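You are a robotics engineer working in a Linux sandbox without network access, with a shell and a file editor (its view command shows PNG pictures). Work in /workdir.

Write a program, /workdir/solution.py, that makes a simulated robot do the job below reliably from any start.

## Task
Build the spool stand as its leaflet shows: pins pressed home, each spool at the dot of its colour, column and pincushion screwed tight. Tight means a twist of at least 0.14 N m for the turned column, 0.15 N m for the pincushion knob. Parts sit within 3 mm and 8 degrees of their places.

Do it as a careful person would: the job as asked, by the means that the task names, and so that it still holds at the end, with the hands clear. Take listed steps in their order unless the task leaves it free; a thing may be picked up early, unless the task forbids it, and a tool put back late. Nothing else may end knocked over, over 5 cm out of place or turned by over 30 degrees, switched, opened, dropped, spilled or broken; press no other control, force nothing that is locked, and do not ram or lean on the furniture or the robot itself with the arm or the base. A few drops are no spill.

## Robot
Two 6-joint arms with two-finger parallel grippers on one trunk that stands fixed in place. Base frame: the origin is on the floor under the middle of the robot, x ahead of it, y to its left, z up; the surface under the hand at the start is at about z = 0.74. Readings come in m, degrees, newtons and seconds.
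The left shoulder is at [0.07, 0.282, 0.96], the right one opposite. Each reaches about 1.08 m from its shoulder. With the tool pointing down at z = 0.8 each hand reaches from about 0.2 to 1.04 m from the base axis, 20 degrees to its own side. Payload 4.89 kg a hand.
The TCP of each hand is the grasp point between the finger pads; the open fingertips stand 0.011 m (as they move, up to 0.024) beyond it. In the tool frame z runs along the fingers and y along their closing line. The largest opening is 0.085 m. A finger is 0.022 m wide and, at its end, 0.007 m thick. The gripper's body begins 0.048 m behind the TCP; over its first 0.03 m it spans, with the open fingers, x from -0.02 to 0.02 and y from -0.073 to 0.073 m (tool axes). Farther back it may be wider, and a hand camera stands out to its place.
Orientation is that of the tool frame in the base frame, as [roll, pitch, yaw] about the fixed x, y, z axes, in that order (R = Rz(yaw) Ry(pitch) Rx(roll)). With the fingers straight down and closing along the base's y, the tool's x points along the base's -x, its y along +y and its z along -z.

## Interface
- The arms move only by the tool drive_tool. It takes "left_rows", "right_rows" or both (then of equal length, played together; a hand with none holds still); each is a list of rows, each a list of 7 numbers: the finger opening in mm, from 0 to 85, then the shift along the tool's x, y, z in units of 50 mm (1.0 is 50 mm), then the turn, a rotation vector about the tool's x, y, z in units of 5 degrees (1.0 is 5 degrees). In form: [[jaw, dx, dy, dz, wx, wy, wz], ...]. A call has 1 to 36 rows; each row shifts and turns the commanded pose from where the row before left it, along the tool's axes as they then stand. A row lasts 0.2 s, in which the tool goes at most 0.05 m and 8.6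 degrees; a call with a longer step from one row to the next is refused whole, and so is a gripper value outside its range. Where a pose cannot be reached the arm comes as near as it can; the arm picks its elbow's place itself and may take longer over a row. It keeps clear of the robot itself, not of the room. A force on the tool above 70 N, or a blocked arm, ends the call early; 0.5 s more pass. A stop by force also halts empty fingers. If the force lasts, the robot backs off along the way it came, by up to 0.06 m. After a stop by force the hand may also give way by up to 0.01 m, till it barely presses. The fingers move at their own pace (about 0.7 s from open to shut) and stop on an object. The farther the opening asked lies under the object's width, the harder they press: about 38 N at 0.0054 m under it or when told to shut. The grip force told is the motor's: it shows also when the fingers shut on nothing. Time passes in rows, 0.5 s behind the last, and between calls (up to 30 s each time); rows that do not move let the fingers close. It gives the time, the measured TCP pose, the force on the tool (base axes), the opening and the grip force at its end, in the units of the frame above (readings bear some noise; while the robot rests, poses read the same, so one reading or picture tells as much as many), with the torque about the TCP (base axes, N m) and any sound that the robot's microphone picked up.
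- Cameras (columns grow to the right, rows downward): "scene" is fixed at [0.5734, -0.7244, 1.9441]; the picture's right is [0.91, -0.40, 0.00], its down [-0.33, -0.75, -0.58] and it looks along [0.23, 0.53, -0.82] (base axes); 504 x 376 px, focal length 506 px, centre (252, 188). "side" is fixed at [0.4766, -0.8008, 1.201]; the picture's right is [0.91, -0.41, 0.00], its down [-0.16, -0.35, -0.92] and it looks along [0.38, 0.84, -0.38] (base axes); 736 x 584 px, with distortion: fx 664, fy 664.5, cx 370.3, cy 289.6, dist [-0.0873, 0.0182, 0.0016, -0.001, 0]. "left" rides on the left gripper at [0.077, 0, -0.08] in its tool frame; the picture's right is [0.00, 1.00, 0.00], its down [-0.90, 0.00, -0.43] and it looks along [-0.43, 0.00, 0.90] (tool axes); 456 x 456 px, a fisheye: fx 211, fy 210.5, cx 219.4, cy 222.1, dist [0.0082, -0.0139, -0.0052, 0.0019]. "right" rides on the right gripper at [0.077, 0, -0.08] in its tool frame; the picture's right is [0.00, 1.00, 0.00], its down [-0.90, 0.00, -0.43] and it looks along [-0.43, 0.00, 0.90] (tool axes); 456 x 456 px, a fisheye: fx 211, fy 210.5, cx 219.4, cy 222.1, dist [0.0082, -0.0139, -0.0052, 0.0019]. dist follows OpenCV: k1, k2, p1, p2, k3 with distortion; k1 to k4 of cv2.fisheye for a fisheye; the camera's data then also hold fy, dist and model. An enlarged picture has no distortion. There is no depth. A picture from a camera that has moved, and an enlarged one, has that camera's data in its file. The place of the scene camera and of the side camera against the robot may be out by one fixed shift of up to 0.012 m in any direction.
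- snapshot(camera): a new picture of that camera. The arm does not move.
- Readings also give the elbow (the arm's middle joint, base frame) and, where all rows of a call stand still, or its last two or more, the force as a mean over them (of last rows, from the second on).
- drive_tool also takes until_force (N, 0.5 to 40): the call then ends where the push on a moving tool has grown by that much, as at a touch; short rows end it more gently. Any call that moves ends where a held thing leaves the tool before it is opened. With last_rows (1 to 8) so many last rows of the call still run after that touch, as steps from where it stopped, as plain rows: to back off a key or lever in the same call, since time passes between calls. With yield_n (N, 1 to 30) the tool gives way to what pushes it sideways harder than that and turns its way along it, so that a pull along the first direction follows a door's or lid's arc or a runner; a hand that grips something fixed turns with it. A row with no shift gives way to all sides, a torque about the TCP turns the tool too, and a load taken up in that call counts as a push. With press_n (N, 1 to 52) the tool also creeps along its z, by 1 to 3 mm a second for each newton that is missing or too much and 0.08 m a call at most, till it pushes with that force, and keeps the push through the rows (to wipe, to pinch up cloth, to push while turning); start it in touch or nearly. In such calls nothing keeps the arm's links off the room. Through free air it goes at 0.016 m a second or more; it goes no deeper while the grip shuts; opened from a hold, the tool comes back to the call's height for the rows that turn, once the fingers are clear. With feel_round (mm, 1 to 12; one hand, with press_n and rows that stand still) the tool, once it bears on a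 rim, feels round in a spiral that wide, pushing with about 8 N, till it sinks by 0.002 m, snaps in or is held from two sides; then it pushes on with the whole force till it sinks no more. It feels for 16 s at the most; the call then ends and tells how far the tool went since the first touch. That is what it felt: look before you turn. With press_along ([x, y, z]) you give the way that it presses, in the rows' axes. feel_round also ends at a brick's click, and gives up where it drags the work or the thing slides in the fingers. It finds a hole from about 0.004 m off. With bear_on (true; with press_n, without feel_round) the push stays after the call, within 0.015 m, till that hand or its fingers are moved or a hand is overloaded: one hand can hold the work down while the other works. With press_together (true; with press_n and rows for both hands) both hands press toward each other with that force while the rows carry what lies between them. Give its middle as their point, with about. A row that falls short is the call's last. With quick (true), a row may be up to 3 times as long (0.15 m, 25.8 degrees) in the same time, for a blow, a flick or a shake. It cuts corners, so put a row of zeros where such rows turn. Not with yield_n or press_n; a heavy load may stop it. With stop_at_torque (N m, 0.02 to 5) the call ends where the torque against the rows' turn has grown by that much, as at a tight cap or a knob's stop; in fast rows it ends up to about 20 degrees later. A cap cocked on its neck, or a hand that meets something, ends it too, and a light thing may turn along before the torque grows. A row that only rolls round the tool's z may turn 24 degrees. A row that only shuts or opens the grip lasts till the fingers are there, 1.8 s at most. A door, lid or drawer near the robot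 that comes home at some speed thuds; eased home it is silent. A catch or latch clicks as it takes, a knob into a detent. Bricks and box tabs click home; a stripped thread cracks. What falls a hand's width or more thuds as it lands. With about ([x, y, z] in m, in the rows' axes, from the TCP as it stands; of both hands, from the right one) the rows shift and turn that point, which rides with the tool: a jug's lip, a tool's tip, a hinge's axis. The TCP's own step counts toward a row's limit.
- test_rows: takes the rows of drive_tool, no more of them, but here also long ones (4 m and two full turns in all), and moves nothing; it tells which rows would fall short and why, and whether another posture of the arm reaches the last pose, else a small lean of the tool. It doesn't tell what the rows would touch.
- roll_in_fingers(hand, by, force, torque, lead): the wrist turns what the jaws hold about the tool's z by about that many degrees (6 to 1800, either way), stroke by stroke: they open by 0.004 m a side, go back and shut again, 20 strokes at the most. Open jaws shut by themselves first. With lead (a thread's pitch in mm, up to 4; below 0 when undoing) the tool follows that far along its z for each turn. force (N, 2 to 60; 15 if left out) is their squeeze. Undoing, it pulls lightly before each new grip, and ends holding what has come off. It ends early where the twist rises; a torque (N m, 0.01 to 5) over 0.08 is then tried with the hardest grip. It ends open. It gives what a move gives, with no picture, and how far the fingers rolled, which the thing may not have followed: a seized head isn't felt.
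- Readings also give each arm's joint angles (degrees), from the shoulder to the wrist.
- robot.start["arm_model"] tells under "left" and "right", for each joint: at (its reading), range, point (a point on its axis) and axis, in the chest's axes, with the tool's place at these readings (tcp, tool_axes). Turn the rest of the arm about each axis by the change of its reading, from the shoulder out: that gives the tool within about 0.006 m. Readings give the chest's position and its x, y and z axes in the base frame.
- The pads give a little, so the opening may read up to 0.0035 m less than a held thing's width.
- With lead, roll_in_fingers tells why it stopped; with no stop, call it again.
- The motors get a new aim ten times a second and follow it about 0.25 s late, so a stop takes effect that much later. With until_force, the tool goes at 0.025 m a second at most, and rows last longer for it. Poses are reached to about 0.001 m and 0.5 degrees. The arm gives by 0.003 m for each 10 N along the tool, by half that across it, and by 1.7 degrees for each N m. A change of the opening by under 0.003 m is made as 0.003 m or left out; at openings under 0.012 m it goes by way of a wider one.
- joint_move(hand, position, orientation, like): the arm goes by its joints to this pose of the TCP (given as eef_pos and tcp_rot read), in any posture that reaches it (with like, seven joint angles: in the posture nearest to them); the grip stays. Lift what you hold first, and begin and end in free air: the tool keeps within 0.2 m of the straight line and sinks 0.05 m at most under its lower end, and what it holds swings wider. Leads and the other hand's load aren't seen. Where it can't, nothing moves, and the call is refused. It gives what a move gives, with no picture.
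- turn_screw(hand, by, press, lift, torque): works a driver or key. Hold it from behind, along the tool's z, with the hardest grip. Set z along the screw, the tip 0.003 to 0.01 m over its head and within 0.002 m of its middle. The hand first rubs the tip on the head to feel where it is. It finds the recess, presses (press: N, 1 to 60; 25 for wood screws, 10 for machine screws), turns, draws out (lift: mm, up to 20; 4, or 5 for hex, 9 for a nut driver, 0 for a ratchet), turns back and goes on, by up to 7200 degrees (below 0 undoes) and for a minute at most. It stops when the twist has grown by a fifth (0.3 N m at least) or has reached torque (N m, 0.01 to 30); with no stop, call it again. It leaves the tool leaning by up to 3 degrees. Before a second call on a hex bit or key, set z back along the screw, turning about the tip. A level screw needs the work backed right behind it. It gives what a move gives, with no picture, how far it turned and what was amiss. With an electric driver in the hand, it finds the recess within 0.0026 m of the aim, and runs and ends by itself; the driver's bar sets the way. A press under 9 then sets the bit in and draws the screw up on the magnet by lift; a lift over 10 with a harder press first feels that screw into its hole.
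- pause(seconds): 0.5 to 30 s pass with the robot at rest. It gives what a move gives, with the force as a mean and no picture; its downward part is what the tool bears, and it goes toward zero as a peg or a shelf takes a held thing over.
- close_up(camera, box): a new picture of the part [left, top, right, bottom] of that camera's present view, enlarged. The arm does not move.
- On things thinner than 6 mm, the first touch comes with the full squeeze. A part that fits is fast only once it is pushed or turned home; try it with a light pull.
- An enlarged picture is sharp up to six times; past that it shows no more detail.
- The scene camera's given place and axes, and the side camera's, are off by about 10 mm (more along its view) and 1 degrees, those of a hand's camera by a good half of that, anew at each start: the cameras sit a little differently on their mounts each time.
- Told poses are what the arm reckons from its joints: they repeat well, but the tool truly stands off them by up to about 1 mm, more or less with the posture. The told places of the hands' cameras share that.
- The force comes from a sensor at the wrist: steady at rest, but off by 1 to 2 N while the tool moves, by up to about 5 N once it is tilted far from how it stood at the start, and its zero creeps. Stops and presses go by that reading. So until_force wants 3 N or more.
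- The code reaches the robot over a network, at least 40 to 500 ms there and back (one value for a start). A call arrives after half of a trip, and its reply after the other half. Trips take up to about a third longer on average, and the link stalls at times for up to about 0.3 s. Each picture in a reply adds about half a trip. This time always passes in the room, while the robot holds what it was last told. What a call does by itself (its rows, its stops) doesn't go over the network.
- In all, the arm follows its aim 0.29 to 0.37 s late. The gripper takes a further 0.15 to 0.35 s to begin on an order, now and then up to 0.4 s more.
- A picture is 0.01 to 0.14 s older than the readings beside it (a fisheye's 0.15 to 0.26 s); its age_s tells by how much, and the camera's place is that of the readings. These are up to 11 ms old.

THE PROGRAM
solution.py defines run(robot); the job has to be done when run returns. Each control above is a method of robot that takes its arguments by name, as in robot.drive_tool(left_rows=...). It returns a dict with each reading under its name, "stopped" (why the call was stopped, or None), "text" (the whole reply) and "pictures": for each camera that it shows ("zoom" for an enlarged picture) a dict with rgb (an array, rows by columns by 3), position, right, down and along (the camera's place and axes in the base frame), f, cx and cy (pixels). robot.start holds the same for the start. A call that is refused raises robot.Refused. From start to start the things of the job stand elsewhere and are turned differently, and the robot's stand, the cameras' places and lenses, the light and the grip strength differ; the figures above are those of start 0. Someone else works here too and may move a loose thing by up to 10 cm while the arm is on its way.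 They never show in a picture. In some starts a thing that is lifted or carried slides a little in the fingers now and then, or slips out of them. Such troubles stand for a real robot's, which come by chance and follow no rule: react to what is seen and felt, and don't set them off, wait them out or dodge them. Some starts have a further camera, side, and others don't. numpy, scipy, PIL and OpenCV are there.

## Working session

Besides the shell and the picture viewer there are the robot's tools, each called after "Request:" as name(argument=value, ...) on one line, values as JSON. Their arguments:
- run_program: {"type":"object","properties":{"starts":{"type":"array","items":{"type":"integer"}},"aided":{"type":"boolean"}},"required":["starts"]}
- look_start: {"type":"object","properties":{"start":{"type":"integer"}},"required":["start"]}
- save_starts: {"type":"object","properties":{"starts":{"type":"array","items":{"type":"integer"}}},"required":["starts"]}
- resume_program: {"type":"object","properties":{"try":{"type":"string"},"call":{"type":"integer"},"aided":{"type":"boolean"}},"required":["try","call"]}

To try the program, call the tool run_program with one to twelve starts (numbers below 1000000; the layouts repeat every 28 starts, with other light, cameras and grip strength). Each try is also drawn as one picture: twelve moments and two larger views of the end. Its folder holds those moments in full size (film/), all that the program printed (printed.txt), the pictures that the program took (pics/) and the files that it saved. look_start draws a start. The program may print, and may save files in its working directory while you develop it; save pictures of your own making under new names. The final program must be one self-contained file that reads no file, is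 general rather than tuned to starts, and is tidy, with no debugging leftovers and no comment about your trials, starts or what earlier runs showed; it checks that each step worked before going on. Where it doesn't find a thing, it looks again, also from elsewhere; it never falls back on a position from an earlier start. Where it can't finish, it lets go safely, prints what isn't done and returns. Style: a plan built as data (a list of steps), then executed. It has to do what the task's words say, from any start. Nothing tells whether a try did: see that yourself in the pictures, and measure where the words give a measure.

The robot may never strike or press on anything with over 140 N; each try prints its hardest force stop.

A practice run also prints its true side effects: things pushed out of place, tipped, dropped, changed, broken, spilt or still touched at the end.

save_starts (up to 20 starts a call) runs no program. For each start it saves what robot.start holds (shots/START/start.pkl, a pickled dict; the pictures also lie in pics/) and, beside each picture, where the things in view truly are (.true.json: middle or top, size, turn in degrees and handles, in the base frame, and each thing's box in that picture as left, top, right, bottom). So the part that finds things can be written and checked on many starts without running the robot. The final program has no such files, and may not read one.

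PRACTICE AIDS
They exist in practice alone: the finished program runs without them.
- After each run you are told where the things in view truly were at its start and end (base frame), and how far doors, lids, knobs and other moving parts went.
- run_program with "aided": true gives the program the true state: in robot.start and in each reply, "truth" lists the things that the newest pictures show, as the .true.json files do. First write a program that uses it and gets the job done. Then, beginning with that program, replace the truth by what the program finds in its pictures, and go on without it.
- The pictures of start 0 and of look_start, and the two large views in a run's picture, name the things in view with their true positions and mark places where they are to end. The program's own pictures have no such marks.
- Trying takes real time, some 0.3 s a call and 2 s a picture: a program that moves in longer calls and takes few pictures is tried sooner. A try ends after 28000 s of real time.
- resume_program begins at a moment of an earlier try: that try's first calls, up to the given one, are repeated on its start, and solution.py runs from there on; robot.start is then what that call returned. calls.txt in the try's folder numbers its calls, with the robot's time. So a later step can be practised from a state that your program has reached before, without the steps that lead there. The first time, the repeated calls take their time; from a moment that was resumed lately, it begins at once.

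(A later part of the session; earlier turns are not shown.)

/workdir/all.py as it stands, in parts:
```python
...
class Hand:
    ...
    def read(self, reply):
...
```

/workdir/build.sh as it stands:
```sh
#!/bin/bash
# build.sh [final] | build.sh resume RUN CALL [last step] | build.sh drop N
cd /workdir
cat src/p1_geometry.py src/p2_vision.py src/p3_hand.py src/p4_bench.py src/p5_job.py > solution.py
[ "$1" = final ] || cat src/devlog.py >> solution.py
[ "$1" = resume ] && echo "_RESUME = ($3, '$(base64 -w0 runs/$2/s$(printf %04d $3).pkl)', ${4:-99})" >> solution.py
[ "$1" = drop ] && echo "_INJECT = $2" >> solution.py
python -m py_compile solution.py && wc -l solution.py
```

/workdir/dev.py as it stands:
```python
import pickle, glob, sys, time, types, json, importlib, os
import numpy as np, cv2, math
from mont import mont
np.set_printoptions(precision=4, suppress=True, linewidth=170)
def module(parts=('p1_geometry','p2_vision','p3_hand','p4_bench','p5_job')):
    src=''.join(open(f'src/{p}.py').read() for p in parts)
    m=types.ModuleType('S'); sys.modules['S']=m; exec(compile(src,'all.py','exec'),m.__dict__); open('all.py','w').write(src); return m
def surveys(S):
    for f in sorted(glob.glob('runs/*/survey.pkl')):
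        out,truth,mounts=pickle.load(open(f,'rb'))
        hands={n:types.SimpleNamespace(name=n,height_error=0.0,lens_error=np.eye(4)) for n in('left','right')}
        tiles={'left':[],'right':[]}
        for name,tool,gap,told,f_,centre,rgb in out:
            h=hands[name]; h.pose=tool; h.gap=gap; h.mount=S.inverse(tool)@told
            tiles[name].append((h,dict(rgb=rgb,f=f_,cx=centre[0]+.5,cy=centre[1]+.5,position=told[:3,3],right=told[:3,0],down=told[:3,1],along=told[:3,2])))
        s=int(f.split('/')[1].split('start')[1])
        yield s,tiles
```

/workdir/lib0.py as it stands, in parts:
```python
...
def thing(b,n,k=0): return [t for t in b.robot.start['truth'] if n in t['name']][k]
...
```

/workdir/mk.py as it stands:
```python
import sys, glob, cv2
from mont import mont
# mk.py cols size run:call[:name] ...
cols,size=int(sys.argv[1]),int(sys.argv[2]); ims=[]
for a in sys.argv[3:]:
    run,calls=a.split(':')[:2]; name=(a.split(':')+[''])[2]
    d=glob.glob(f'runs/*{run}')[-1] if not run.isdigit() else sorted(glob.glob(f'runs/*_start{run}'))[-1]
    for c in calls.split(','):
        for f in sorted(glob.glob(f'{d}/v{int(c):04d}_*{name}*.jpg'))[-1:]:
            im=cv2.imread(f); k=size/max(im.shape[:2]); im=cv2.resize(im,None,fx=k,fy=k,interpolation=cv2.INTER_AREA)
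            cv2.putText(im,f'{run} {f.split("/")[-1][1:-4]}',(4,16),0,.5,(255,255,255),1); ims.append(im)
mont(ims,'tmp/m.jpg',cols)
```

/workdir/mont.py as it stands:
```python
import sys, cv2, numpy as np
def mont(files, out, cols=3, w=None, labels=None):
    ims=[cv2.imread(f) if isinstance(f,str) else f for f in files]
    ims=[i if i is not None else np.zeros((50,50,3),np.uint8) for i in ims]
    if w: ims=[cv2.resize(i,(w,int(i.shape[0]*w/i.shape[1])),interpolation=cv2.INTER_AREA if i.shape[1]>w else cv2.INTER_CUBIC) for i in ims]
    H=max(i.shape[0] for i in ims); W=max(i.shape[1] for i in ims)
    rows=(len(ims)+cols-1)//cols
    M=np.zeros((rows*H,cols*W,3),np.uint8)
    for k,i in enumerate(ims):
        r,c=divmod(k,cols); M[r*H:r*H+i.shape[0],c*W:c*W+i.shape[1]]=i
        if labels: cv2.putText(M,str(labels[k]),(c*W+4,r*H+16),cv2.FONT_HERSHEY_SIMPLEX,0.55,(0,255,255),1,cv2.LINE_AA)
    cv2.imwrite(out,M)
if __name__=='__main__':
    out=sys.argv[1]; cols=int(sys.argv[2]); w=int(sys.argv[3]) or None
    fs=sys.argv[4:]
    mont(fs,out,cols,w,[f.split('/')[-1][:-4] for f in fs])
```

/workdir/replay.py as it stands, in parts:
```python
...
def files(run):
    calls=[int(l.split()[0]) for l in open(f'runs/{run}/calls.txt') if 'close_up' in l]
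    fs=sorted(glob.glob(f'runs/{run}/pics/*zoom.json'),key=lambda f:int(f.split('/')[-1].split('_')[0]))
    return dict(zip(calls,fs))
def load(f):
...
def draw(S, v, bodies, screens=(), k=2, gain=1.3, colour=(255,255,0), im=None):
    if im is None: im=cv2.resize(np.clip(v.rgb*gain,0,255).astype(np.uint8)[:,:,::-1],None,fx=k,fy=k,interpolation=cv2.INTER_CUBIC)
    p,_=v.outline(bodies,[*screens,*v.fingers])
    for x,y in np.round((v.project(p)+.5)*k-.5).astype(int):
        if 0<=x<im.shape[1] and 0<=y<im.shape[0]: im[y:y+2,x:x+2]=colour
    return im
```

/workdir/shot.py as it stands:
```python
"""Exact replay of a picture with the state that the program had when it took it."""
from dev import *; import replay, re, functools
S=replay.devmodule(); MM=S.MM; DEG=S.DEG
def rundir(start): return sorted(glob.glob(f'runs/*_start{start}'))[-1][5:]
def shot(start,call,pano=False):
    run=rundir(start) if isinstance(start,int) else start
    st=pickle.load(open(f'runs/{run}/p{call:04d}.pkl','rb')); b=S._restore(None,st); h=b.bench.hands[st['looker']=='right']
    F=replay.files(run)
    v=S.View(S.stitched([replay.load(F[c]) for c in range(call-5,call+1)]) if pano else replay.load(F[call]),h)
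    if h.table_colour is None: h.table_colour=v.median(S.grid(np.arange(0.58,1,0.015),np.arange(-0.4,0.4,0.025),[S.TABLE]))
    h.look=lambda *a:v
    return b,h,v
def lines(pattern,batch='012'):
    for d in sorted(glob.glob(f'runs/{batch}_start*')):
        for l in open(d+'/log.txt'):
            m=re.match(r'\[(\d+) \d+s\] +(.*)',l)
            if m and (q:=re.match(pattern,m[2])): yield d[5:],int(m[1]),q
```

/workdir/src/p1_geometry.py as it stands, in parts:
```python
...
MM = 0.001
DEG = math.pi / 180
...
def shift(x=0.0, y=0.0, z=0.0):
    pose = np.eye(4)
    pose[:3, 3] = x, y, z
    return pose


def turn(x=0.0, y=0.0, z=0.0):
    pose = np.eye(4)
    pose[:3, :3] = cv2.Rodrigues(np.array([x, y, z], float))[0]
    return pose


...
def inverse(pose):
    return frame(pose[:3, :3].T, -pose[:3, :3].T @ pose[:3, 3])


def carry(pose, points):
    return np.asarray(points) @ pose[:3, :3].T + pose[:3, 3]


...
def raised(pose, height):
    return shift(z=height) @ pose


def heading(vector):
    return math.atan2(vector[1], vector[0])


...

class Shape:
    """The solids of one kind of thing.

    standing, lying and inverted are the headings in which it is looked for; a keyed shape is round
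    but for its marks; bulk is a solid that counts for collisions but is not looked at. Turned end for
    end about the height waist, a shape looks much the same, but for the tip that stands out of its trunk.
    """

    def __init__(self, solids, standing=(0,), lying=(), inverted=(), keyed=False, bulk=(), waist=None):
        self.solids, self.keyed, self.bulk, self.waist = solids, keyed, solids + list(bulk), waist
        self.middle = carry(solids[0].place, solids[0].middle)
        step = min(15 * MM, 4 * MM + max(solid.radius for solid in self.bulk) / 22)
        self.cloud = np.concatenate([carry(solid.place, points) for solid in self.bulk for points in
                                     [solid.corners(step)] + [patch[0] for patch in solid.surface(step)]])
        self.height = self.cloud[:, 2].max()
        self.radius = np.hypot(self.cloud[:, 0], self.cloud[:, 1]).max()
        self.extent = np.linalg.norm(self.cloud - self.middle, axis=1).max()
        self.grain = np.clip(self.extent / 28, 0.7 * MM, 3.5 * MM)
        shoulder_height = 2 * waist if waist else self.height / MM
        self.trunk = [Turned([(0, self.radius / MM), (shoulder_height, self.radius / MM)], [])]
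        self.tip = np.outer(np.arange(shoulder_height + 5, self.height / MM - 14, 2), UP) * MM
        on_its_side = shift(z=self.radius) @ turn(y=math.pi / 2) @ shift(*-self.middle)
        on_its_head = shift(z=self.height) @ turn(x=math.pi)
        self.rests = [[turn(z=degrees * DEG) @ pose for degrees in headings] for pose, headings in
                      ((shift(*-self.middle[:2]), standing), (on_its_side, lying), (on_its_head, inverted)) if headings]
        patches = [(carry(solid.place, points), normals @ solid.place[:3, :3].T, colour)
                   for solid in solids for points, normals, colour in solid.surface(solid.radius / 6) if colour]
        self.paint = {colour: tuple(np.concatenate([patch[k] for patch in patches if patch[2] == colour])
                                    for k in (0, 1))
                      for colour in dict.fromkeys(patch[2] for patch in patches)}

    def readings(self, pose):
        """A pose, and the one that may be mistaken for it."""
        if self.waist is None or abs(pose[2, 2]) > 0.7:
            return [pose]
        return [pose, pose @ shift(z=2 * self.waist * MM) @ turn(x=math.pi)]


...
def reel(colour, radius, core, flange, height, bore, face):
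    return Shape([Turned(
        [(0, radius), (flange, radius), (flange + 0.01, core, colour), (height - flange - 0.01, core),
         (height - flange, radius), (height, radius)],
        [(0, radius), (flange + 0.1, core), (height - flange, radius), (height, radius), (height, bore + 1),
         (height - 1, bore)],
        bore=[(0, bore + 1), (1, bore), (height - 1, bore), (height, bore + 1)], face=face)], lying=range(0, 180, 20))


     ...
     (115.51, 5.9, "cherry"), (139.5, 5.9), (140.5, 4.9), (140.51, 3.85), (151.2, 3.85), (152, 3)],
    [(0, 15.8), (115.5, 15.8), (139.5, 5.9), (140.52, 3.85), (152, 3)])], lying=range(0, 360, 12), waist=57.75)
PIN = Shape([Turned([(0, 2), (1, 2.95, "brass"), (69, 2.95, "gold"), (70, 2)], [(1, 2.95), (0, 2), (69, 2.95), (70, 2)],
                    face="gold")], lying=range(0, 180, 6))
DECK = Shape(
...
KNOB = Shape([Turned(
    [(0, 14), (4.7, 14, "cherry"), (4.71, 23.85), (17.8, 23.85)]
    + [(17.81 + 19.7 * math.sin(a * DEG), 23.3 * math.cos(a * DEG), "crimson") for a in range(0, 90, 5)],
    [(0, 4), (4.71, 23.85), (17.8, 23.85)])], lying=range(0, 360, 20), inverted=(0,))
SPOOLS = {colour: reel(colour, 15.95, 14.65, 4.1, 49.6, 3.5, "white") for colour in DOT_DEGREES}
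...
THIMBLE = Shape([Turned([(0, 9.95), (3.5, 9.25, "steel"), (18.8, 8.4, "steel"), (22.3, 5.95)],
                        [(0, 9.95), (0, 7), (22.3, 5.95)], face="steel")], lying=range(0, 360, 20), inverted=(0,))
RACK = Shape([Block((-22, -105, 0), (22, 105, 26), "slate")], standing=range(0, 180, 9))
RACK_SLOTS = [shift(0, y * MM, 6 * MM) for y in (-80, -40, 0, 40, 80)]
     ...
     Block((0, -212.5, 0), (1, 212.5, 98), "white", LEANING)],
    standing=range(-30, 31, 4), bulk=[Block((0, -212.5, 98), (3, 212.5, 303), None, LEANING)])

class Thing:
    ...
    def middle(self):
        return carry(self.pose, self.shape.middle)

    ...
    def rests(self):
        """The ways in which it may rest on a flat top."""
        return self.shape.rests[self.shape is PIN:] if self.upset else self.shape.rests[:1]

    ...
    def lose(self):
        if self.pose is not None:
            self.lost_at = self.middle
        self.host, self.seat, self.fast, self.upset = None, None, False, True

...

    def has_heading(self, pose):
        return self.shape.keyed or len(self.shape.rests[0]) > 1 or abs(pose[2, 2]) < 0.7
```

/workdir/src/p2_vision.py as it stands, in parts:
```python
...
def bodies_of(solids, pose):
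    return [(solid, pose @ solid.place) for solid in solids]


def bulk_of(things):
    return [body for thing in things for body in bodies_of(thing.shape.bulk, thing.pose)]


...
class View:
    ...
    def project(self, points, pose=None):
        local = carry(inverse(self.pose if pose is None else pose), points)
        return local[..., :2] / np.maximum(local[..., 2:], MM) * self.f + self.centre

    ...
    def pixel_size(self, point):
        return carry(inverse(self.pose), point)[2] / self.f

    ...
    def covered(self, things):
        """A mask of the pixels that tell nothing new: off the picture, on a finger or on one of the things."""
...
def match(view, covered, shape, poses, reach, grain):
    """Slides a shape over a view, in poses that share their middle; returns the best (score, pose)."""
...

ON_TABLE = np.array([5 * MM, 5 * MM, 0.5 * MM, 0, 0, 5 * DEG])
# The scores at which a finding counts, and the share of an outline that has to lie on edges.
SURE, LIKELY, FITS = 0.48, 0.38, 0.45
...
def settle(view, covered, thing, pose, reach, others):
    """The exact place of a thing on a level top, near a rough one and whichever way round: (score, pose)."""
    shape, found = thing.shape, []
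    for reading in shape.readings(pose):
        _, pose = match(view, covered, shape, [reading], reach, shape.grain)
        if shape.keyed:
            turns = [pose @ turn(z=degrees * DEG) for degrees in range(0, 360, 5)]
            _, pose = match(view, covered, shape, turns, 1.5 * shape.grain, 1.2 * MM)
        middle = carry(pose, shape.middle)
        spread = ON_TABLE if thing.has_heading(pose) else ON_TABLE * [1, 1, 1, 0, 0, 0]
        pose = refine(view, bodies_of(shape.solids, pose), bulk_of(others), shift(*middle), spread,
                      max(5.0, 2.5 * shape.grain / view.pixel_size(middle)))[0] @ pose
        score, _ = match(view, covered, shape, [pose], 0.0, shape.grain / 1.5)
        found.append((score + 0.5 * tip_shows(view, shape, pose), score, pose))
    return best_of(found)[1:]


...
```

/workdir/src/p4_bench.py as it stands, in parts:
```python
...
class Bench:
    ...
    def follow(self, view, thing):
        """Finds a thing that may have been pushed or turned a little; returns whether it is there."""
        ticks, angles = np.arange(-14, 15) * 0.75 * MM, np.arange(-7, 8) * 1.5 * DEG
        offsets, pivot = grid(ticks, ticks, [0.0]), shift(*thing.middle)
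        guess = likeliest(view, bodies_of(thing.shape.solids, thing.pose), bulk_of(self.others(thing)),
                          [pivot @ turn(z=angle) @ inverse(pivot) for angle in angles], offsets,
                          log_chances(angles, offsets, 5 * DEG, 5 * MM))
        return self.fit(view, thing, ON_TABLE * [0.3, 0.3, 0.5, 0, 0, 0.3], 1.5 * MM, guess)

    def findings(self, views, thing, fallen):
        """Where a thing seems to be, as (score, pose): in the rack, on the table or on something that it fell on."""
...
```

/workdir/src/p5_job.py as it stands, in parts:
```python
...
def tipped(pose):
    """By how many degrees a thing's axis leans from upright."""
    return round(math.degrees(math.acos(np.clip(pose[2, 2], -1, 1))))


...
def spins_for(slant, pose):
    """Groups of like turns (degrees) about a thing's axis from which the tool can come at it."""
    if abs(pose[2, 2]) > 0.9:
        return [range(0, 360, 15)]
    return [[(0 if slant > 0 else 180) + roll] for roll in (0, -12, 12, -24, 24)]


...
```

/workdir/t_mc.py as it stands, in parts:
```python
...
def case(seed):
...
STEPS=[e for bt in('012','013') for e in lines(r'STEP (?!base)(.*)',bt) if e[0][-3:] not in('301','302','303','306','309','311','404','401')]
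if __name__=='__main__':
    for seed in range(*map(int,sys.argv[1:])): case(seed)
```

```bash
cd /workdir; python mk.py 3 400 015_start401:484,486,514,521,540,542:knob
```

```text
(no output)
```

View /workdir/tmp/m.jpg

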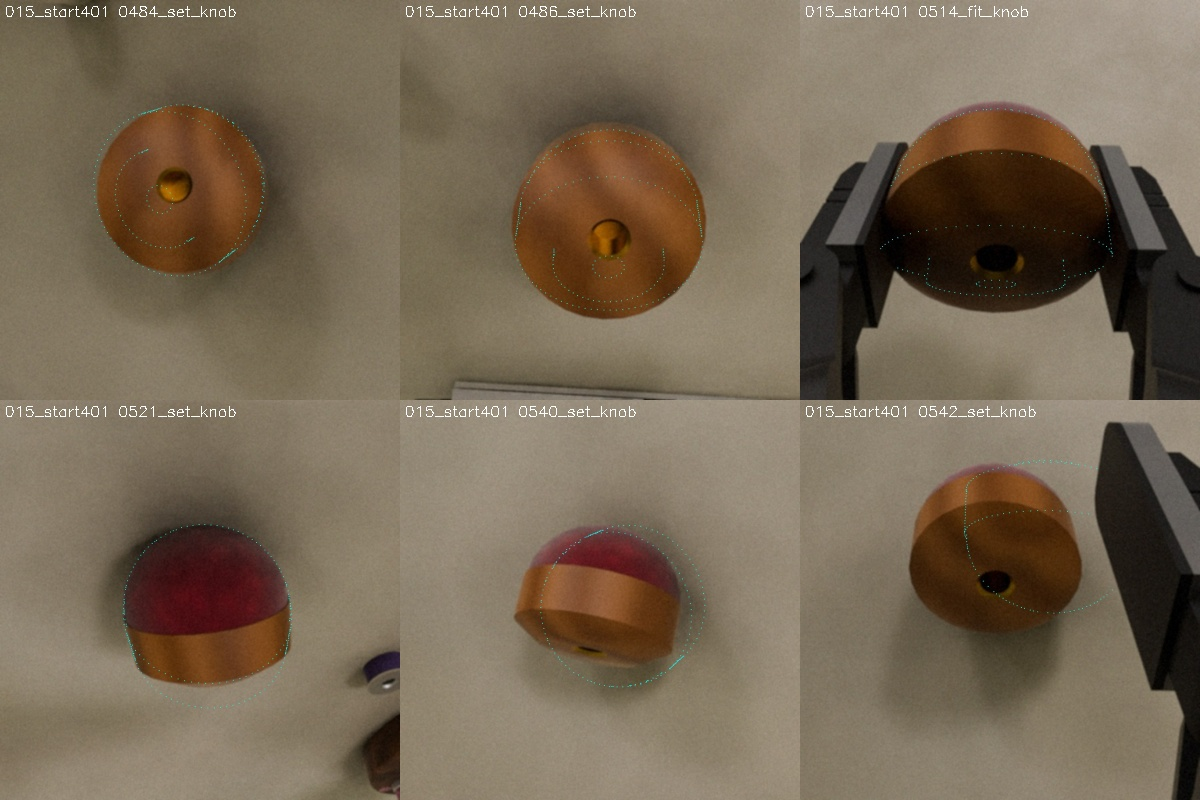

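```bash
cd /workdir; export OMP_NUM_THREADS=1; python - <<'EOF'
p='src/p1_geometry.py'; s=open(p).read()
old=s[s.index('class Shape:'):s.index('        self.middle = carry(solids[0].place')]
new='''class Shape:
    """The solids of one kind of thing.

    tips are the angles (degrees from upright) at which it may rest, each looked for in the headings;
    a keyed shape is round but for its marks; bulk is a solid that counts for collisions but is not
    looked at. Turned end for end about the height waist, a shape looks much the same, but for the
    tip that stands out of its trunk.
    """

    def __init__(self, solids, tips=(0,), headings=(0,), keyed=False, bulk=(), waist=None):
        self.solids, self.keyed, self.bulk, self.waist = solids, keyed, solids + list(bulk), waist
'''
new=new.replace("tips are the angles","leans are the angles").replace("tips=(0,)","leans=(0,)")
s=s.replace(old,new)
old=s[s.index('        on_its_side = shift(z=self.radius)'):s.index('        patches = [(carry(solid.place, points), normals')]
new='''        self.round, self.rolls, self.rests = isinstance(solids[-1], Turned), len(leans) > 3, []
        for lean in leans:
            pose = turn(y=lean * DEG) @ shift(*-self.middle)
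            pose = raised(pose, -carry(pose, self.cloud)[:, 2].min())
            self.rests.append([turn(z=degrees * DEG) @ pose
                               for degrees in ((0,) if self.round and lean % 180 == 0 else headings)])
'''
s=s.replace(old,new)
s=s.replace("face=face)], lying=range(0, 180, 20))","face=face)], (0, 90), range(0, 180, 20))")
s=s.replace("(152, 3)])], lying=range(0, 360, 12), waist=57.75)","(152, 3)])], (0, 90), range(0, 360, 12), waist=57.75)")
s=s.replace('face="gold")], lying=range(0, 180, 6))','face="gold")], (0, 90), range(0, 180, 6))')
s=s.replace('''    [(0, 14), (4.7, 14, "cherry"), (4.71, 23.85), (17.8, 23.85)]''','''    [(0, 4), (0.01, 11, "cherry"), (4.7, 23.85, "cherry"), (17.8, 23.85)]''')
s=s.replace("[(0, 4), (4.71, 23.85), (17.8, 23.85)])], lying=range(0, 360, 20), inverted=(0,))","[(0, 4.8), (4.7, 23.85), (17.8, 23.85)])], (0, 90, 112, 135, 158, 180), range(0, 360, 20))")
s=s.replace('face="steel")], lying=range(0, 360, 20), inverted=(0,))','face="steel")], (0, 90, 180), range(0, 360, 20))')
s=s.replace('"slate")], standing=range(0, 180, 9))','"slate")], headings=range(0, 180, 9))')
s=s.replace("    standing=range(-30, 31, 4), bulk","    headings=range(-30, 31, 4), bulk")
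old=s[s.index('\n    def has_heading(self, pose):'):]
s=s.replace(old,'')
s=s.replace('''    def readings(self, pose):''','''    def freedom(self, pose):
        """How far a fit may shift and turn the shape where it rests in this pose."""
        if self.rolls and pose[2, 2] < 0.7:
            return np.array([5 * MM, 5 * MM, 1 * MM, 8 * DEG, 8 * DEG, 8 * DEG])
        has_heading = self.keyed or not self.round or abs(pose[2, 2]) < 0.7
        return np.array([5 * MM, 5 * MM, 0.5 * MM, 0, 0, 5 * DEG * has_heading])

    def readings(self, pose):''')
open(p,'w').write(s)
p='src/p2_vision.py'; s=open(p).read()
s=s.replace("ON_TABLE = np.array([5 * MM, 5 * MM, 0.5 * MM, 0, 0, 5 * DEG])\n","")
s=s.replace("        spread = ON_TABLE if thing.has_heading(pose) else ON_TABLE * [1, 1, 1, 0, 0, 0]\n","")
s=s.replace("bulk_of(others), shift(*middle), spread,","bulk_of(others), shift(*middle), shape.freedom(pose),")
open(p,'w').write(s)
p='src/p4_bench.py'; s=open(p).read()
s=s.replace("ON_TABLE * [0.3, 0.3, 0.5, 0, 0, 0.3]","thing.shape.freedom(thing.pose) * [0.3, 0.3, 0.5, 0, 0, 0.3]")
open(p,'w').write(s)
p='src/p5_job.py'; s=open(p).read()
s=s.replace("abs(pose[2, 2]) > 0.9:","abs(pose[2, 2]) > 0.985:")
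open(p,'w').write(s)
EOF
grep -n "ON_TABLE\|has_heading\|0.985" src/*.py
cat > t_x.py <<'EOF'
from shot import *
from mont import mont
ims=[]
for call,truth in ((484,(895,-267,759,154)),(486,(895,-267,759,154)),(507,(895,-267,759,154)),(521,(608,-181,760,122)),(540,(608,-181,760,122)),(542,(608,-181,760,122))):
    b,h,v=shot('015_start401',call); t=b.bench.things['knob']; t.lose(); t0=time.time()
    f=sorted(b.bench.findings([v],t,True),key=lambda e:-e[0])
    print(call,truth,f'{time.time()-t0:.0f}s',[(round(s,2),(S.carry(p,t.shape.middle)*1000).round(1).tolist(),S.tipped(p),round(S.heading(p[:,2])/DEG)) for s,p in f[:4]])
    ims.append(cv2.resize(replay.draw(S,v,S.bodies_of(t.shape.solids,f[0][1]),k=2),(440,440),interpolation=cv2.INTER_AREA))
mont(ims,'tmp/m.jpg',3)
EOF
python t_x.py
```

```text
src/p1_geometry.py:341:        has_heading = self.keyed or not self.round or abs(pose[2, 2]) < 0.7
src/p1_geometry.py:342:        return np.array([5 * MM, 5 * MM, 0.5 * MM, 0, 0, 5 * DEG * has_heading])
src/p5_job.py:95:    if abs(pose[2, 2]) > 0.985:
src/p5_job.py:138:    if abs(pose[2, 2]) > 0.985:Traceback (most recent call last):
  File "/workdir/t_x.py", line 5, in <module>
    b,h,v=shot('015_start401',call); t=b.bench.things['knob']; t.lose(); t0=time.time()
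          ~~~~^^^^^^^^^^^^^^^^^^^^^
  File "/workdir/shot.py", line 9, in shot
    v=S.View(S.stitched([replay.load(F[c]) for c in range(call-5,call+1)]) if pano else replay.load(F[call]),h)
                                                                                                    ~^^^^^^
KeyError: 484
```

View /workdir/tmp/m.jpg

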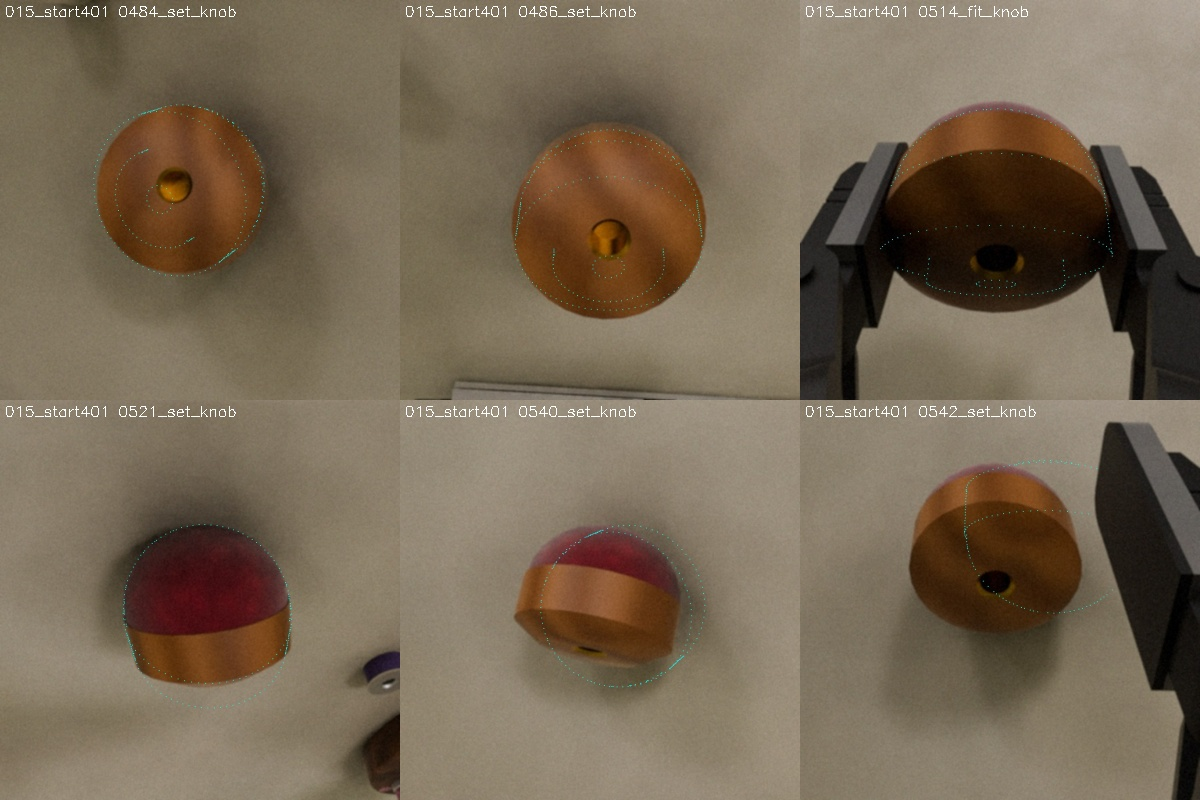

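```bash
cd /workdir; export OMP_NUM_THREADS=1; head -3 runs/015_start401/calls.txt; grep -c close_up runs/015_start401/calls.txt; ls runs/015_start401/pics/*zoom.json | wc -l; tail -1 runs/015_start401/calls.txt
python - <<'EOF'
p='replay.py'; s=open(p).read()
s=s.replace("    return dict(zip(calls,fs))","    return dict(zip(calls[-len(fs):],fs))")
open(p,'w').write(s)
EOF
python t_x.py
```

```text
1 4.6 s drive_tool
2 10.0 s drive_tool
3 10.2 s close_up
256
100
627 1514.7 s drive_tool
484 (895, -267, 759, 154) 4s [(0.75, [895.6, -267.1, 758.8], 154, -3), (0.74, [895.5, -267.0, 758.8], 154, -2), (0.69, [895.9, -270.3, 759.9], 148, -27), (0.61, [893.7, -270.0, 756.1], 173, -70)]
486 (895, -267, 759, 154) 5s [(0.65, [897.7, -263.8, 761.2], 131, 34), (0.59, [897.8, -264.5, 762.3], 123, 20), (0.57, [887.7, -264.6, 766.6], 89, 155), (0.56, [887.6, -265.8, 765.4], 92, 177)]
507 (895, -267, 759, 154) 4s [(0.64, [898.0, -264.6, 760.8], 131, 15), (0.58, [887.7, -269.0, 766.2], 91, -156), (0.58, [897.5, -264.4, 762.6], 117, 24), (0.51, [888.0, -265.2, 765.3], 115, 158)]
521 (608, -181, 760, 122) 4s [(0.63, [606.8, -181.1, 760.2], 117, -157), (0.43, [601.7, -183.8, 760.5], 89, -152), (0.41, [614.2, -177.0, 759.6], 162, -177), (0.39, [611.2, -179.1, 758.3], 175, 168)]
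540 (608, -181, 760, 122) 4s [(0.57, [607.2, -180.7, 762.4], 92, -163), (0.55, [607.6, -181.1, 760.3], 111, -161), (0.51, [607.4, -179.4, 761.0], 112, 180), (0.49, [608.5, -180.7, 759.9], 131, -155)]
542 (608, -181, 760, 122) 3s [(0.57, [609.7, -180.8, 758.8], 155, -145), (0.54, [612.5, -181.5, 759.4], 159, -113), (0.53, [612.2, -179.1, 757.5], 173, -177), (0.5, [612.6, -179.2, 757.2], 178, 170)]
```

View /workdir/tmp/m.jpg

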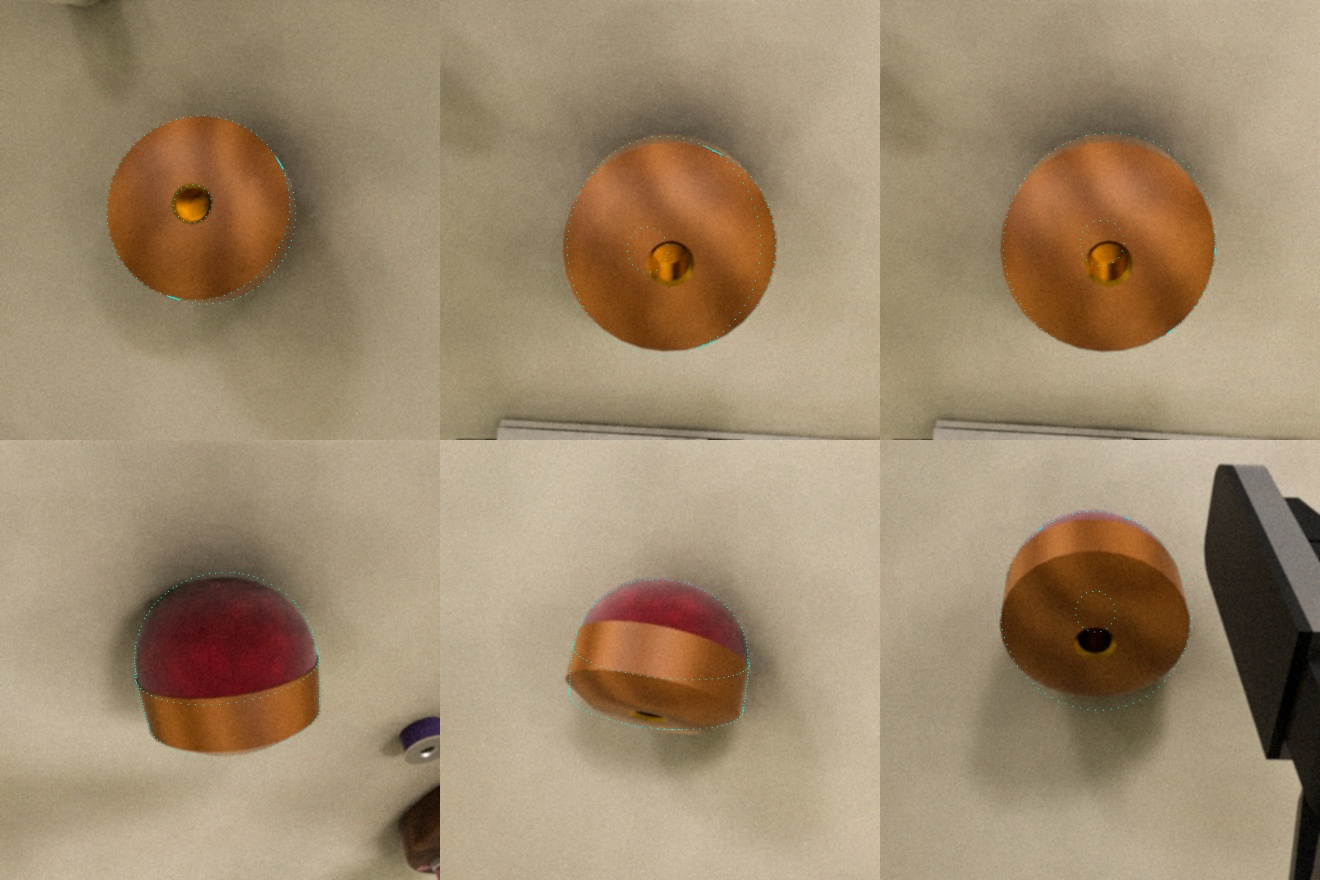

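```bash
cd /workdir; export OMP_NUM_THREADS=1; cat > t_x.py <<'EOF'
from shot import *
from mont import mont
ims=[]
for call,truth in ((484,(895.4,-267,759,154,-3)),(486,(895.4,-267,759,154,-3)),(507,(895.4,-267,759,154,-3)),(521,(608,-181,760,122,-159)),(540,(608,-181,760,122,-159)),(542,(608,-181,760,122,-159))):
    b,h,v=shot('015_start401',call); t=b.bench.things['knob']; t.lose(); t0=time.time()
    P=S.shift(*np.array(truth[:3])*MM)@S.turn(z=truth[4]*DEG)@S.turn(y=truth[3]*DEG)@S.shift(*-t.shape.middle)
    s,p=S.settle(v,v.covered([]),t,P,.003,[])
    print(call,round(s,2),(S.carry(p,t.shape.middle)*1000).round(1).tolist(),S.tipped(p),round(S.heading(p[:,2])/DEG))
    im=replay.draw(S,v,S.bodies_of(t.shape.solids,p),k=2); c=((v.project(S.carry(p,t.shape.middle))+.5)*2).astype(int); r=int(.032/v.pixel_size(p[:3,3])*2)
    ims.append(cv2.resize(im[max(0,c[1]-r):c[1]+r,max(0,c[0]-r):c[0]+r],(440,440),interpolation=cv2.INTER_AREA))
mont(ims,'tmp/m.jpg',3)
EOF
python t_x.py
```

```text
484 0.75 [895.7, -267.2, 758.7] 154 -3
486 0.78 [896.0, -266.8, 758.9] 154 -2
507 0.77 [896.1, -266.9, 758.6] 154 -2
521 0.72 [608.2, -180.5, 759.9] 122 -157
540 0.66 [608.3, -181.2, 759.3] 123 -157
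542 0.63 [607.7, -181.4, 759.7] 123 -157
```

View /workdir/tmp/m.jpg

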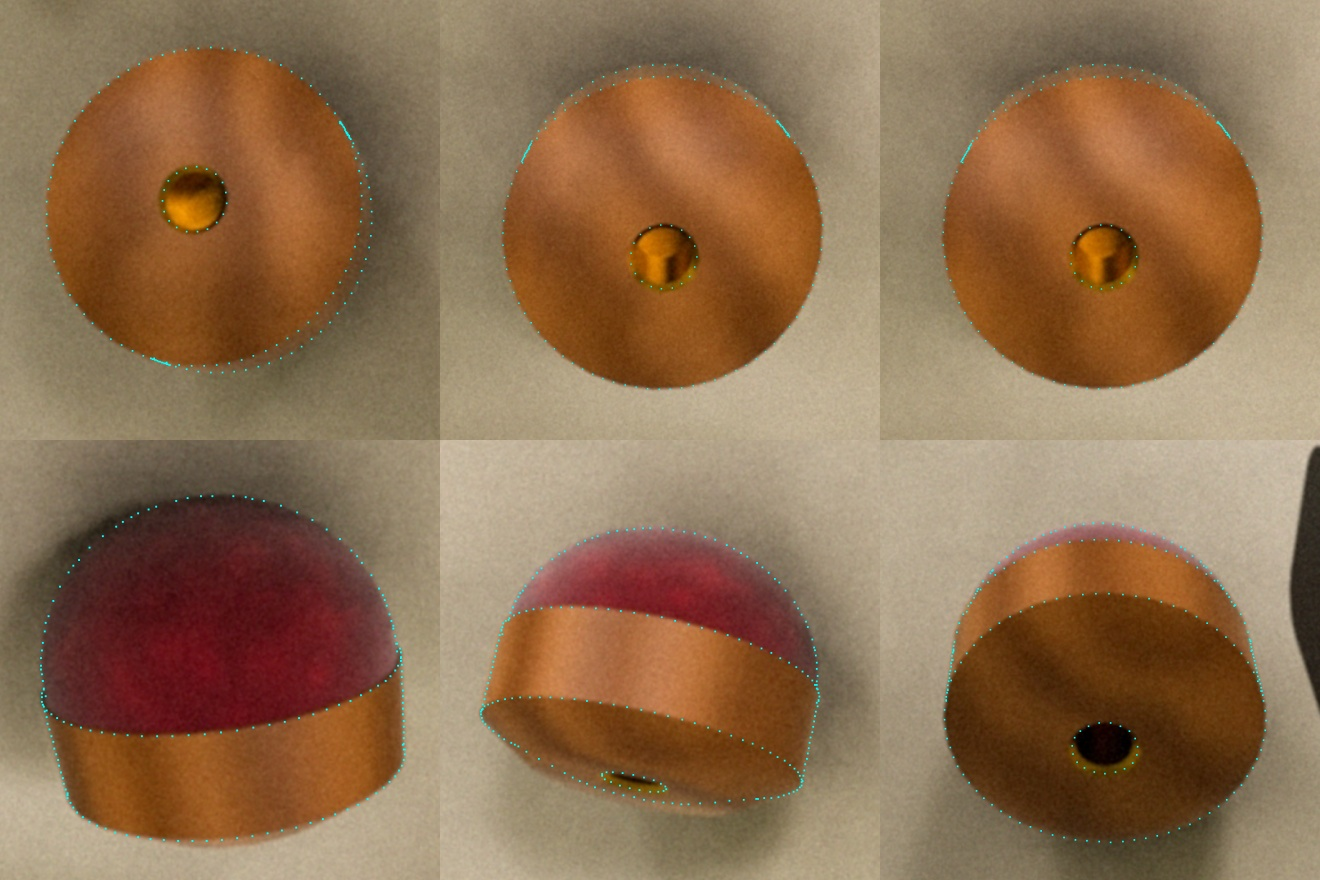

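```bash
cd /workdir; export OMP_NUM_THREADS=1; python - <<'EOF'
p='src/p1_geometry.py'; s=open(p).read()
old=s[s.index('        self.round, self.rolls, self.rests ='):s.index('        patches = [(carry(solid.place, points), normals')]
new='''        self.round = isinstance(solids[-1], Turned)
        self.rests = [[turn(z=degrees * DEG) @ self.rolled(shift(*-self.middle[:2]), 0, lean)
                       for degrees in ((0,) if self.round and lean % 180 == 0 else headings)] for lean in leans]
'''
s=s.replace(old,new)
s=s.replace('''    def __init__(self, solids, leans=(0,), headings=(0,), keyed=False, bulk=(), waist=None):
        self.solids, self.keyed, self.bulk, self.waist = solids, keyed, solids + list(bulk), waist
''','''    def __init__(self, solids, leans=(0,), headings=(0,), keyed=False, domed=False, bulk=(), waist=None):
        self.solids, self.keyed, self.domed, self.bulk, self.waist = solids, keyed, domed, solids + list(bulk), waist
''')
old=s[s.index('    leans are the angles'):s.index('    """\n\n    def __init__(self, solids, leans')]
s=s.replace(old,'''    leans are the angles (degrees from upright) at which it may rest, each looked for in the headings.
    A keyed shape is round but for its marks; a domed one, once over, may rest at any angle; bulk is
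    a solid that counts for collisions but is not looked at. Turned end for end about the height
    waist, a shape looks much the same, but for the tip that stands out of its trunk.
''')
s=s.replace('''    def freedom(self, pose):
        """How far a fit may shift and turn the shape where it rests in this pose."""
        if self.rolls and pose[2, 2] < 0.7:''','''    def rolled(self, pose, x, y):
        """A pose tipped by so many degrees about the level axes, and resting on the same top."""
        pivot = shift(*carry(pose, self.middle))
        other = pivot @ turn(x * DEG, y * DEG) @ inverse(pivot) @ pose
        return raised(other, carry(pose, self.cloud)[:, 2].min() - carry(other, self.cloud)[:, 2].min())

    def variants(self, pose):
        """The poses whose outline is much like that of this one."""
        if self.domed and pose[2, 2] < 0.7:
            return [self.rolled(pose, x, y) for x, y in itertools.product(range(-32, 33, 8), repeat=2)]
        return [pose @ turn(z=degrees * DEG) for degrees in range(0, 360, 5) if self.keyed]

    def freedom(self, pose):
        """How far a fit may shift and turn the shape where it rests in this pose."""
        if self.domed and pose[2, 2] < 0.7:''')
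s=s.replace("(0.01, 11, \"cherry\")","(0.01, 16, \"cherry\")")
s=s.replace("(0, 90, 112, 135, 158, 180), range(0, 360, 20))","(0, 90, 120, 150, 180), range(0, 360, 20), domed=True)")
open(p,'w').write(s)
p='src/p2_vision.py'; s=open(p).read()
s=s.replace('''        if shape.keyed:
            turns = [pose @ turn(z=degrees * DEG) for degrees in range(0, 360, 5)]
            _, pose = match(view, covered, shape, turns, 1.5 * shape.grain, 1.2 * MM)
''','''        if variants := shape.variants(pose):
            _, pose = match(view, covered, shape, variants, 1.5 * shape.grain + 6 * MM * shape.domed, 1.2 * MM)
''')
open(p,'w').write(s)
EOF
cat > t_x.py <<'EOF'
from shot import *
for call,truth in ((484,(895,-267,759,154)),(486,(895,-267,759,154)),(507,(895,-267,759,154)),(521,(608,-181,760,122)),(540,(608,-181,760,122)),(542,(608,-181,760,122))):
    b,h,v=shot('015_start401',call); t=b.bench.things['knob']; t.lose(); t0=time.time()
    f=sorted(b.bench.findings([v],t,True),key=lambda e:-e[0])
    print(call,truth,f'{time.time()-t0:.0f}s',[(round(s,2),(S.carry(p,t.shape.middle)*1000).round(1).tolist(),S.tipped(p),round(S.heading(p[:,2])/DEG)) for s,p in f[:4]])
EOF
python t_x.py; sed -i "s/if __name__=='__main__':/if __name__=='__main__':/" t_mc.py; python - <<'EOF'
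import t_mc
S=t_mc.S
import numpy as np
n=0
for seed in range(400,3000):
    rng=np.random.default_rng(seed); run,call,q=t_mc.STEPS[rng.integers(len(t_mc.STEPS))]
    if q[1]=='knob':
        lean=[95,110,122,135,150,160,168,175][n%8]; n+=1
        S.KNOB.rests=[S.KNOB.rests[0]]+[[S.KNOB.rolled(S.KNOB.rests[0][0],0,90)]]+[[S.KNOB.rolled(S.KNOB.rests[0][0],0,lean)]]
        import builtins
        class R:
            def __init__(s,r): s.r=r
            def __getattr__(s,k): return (lambda a:2) if k=='choice' else getattr(s.r,k)
        old=np.random.default_rng; np.random.default_rng=lambda s:R(old(s)); t_mc.case(seed); np.random.default_rng=old
        if n>=24: break
EOF
```

```text
484 (895, -267, 759, 154) 6s [(0.78, [895.7, -267.1, 758.7], 154, -3), (0.77, [895.7, -267.2, 758.7], 154, -3), (0.77, [895.7, -267.1, 758.8], 153, -3), (0.77, [895.7, -267.2, 758.7], 154, -3)]
486 (895, -267, 759, 154) 6s [(0.79, [896.1, -266.8, 758.9], 154, -2), (0.79, [896.1, -266.8, 758.8], 154, -2), (0.78, [896.1, -266.8, 758.9], 154, -2), (0.59, [888.7, -267.0, 763.6], 93, -180)]
507 (895, -267, 759, 154) 6s [(0.79, [896.1, -266.9, 758.6], 154, -2), (0.79, [896.1, -266.9, 758.6], 154, -2), (0.78, [896.1, -266.9, 758.6], 154, -2), (0.57, [887.8, -264.6, 766.5], 86, 155)]
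521 (608, -181, 760, 122) 5s [(0.73, [608.2, -180.5, 759.9], 122, -157), (0.72, [608.2, -180.5, 759.9], 122, -157), (0.71, [608.1, -180.6, 760.1], 122, -158), (0.5, [611.3, -179.1, 759.7], 137, -158)]
540 (608, -181, 760, 122) 5s [(0.64, [608.2, -181.0, 759.8], 123, -157), (0.64, [608.2, -180.9, 759.8], 123, -157), (0.63, [608.1, -180.9, 759.9], 123, -157), (0.63, [608.1, -181.0, 759.8], 123, -157)]
542 (608, -181, 760, 122) 5s [(0.63, [607.7, -181.4, 759.9], 123, -157), (0.63, [607.7, -181.4, 759.9], 123, -157), (0.62, [607.7, -181.4, 759.9], 123, -157), (0.54, [611.9, -181.9, 758.5], 158, -115)]
405 310 347 knob 95 [842, -99] gap 37 5s ok knobR5/0>90 knobR46/45>0 knobR0/0
414 411 521 knob 110 [880, -122] gap 57 3s ok knobR5/15>90 knobR46/45>0 knobR0/0
417 305 414 knob 122 [814, -221] gap 75 4s ok knobR17/15>90 knobR46/45>0 knobR0/0
520 308 388 knob 135 [622, -62] gap 38 5s ok knobL15/30>90 knobL61/30>0 knobL0/0
563 307 380 knob 150 [827, -92] gap 9 4s ok knobR48/15>90 knobR46/45>0 knobR0/0
565 406 385 knob 160 [821, 148] gap 48 4s ok knobL41/32>90 knobL61/30>0 knobL0/0
568 407 450 knob 168 [692, -64] gap 20 4s ok knobR34/45>90 knobR46/45>0 knobR0/0
573 407 450 knob 175 [704, -75] gap 30 5s ok knobL40/45>90 knobL61/30>0 knobL0/0
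589 402 427 knob 95 [896, -54] gap 47 3s ok knobL51/45>0 knobL0/0
595 409 420 knob 110 [831, -106] gap 17 4s ok knobR5/15>90 knobR46/45>0 knobR0/0
607 411 521 knob 122 [763, -17] gap 84 4s ok knobL2/30>90 knobL46/45>0 knobL0/0
615 409 420 knob 135 [855, -193] gap 27 4s ok knobR30/15>90 knobR46/45>0 knobR0/0
618 305 414 knob 150 [831, -377] gap 8 4s ok knobR17/50>90 knobR46/45>0 knobR0/0
621 308 388 knob 160 [683, -60] gap 15 4s ok knobR14/60>90 knobR46/45>0 knobR0/0
631 305 414 knob 168 [819, -256] gap 41 4s ok knobR33/50>90 knobR46/45>0 knobR0/0
634 310 347 knob 175 [899, -26] gap 53 5s ok knobR41/45>90 knobR46/45>0 knobR0/0
660 400 478 knob 95 [590, -314] gap 149 3s ok knobR51/45>0 knobR0/0
667 403 474 knob 110 [887, -142] gap 95 4s ok knobR5/15>90 knobR46/45>0 knobR0/0
681 406 385 knob 122 [810, 114] gap 12 4s ok knobL34/0>90 knobL61/30>0 knobL0/0
683 411 521 knob 135 [804, -59] gap 121 4s ok knobL0/45>90 knobL46/45>0 knobL0/0
708 400 478 knob 150 [710, -168] gap 62 5s ok knobR15/45>90 knobR46/45>0 knobR0/0
711 310 347 knob 160 [871, -93] gap 54 4s ok knobR28/46>90 knobR46/45>0 knobR0/0
764 406 385 knob 168 [837, 159] gap 64 5s ok knobL20/60>90 knobL46/45>0 knobL0/0
773 409 420 knob 175 [828, -190] gap 34 5s ok knobR34/60>90 knobR46/45>0 knobR0/0
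```

```bash
cd /workdir; ./build.sh resume 013_start401 463 14
```

```text
1939 solution.py
```

Request:
resume_program(try="013_start401", call=463, aided=true)

```text
start 401: the program ran to its end; ended at 1576 s after 141 calls; force stops 0; side effects: none; picture: runs/016_start401/film.png
truly, at the start (base frame, m): spool stand base middle [0.738, 0.088, 0.758], turned 131.0 degrees; red quilting spool middle [0.974, -0.153, 0.765], turned 119.0 degrees; yellow quilting spool middle [0.735, -0.069, 0.765], turned 62.0 degrees; green quilting spool middle [0.806, -0.209, 0.765], turned 3.0 degrees; blue quilting spool middle [0.87, -0.102, 0.765], turned -170.0 degrees; pink quilting spool middle [0.676, -0.155, 0.765], turned 16.0 degrees; bobbin deck middle [0.957, 0.374, 0.753], turned 17.0 degrees; steel thimble middle [0.855, -0.335, 0.751], turned 15.0 degrees; full bobbin middle [0.937, -0.02, 0.746], turned -114.0 degrees; full bobbin middle [0.649, -0.073, 0.746], turned -159.0 degrees; turned column middle [0.977, 0.174, 0.756], turned -127.0 degrees; pincushion knob middle [0.629, -0.267, 0.759], turned -113.0 degrees; brass spool pin middle [0.764, 0.422, 0.781], turned -168.0 degrees; brass spool pin middle [0.773, 0.383, 0.781], turned -168.0 degrees; brass spool pin middle [0.781, 0.344, 0.781], turned -168.0 degrees; brass spool pin middle [0.79, 0.305, 0.781], turned -168.0 degrees
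truly, at the end (base frame, m): spool stand base middle [0.703, 0.064, 0.758], turned 130.0 degrees; red quilting spool middle [0.745, 0.098, 0.789], turned 38.0 degrees; yellow quilting spool middle [0.683, 0.114, 0.789], turned 53.0 degrees; green quilting spool middle [0.649, 0.06, 0.789], turned 37.0 degrees; blue quilting spool middle [0.69, 0.011, 0.789], turned -109.0 degrees; pink quilting spool middle [0.749, 0.035, 0.789], turned -14.0 degrees; bobbin deck middle [0.703, 0.064, 0.892], turned 128.0 degrees; steel thimble middle [0.855, -0.335, 0.751], turned 15.0 degrees; full bobbin middle [0.937, -0.02, 0.746], turned -114.0 degrees; full bobbin middle [0.649, -0.073, 0.746], turned -159.0 degrees; turned column middle [0.703, 0.064, 0.84], turned -21.0 degrees; pincushion knob middle [0.703, 0.064, 0.924], turned -174.0 degrees; brass spool pin middle [0.749, 0.035, 0.785], turned -62.0 degrees; brass spool pin middle [0.69, 0.011, 0.785], turned 166.0 degrees; brass spool pin middle [0.649, 0.06, 0.785], turned 92.0 degrees; brass spool pin middle [0.683, 0.114, 0.785], turned 81.0 degrees
```

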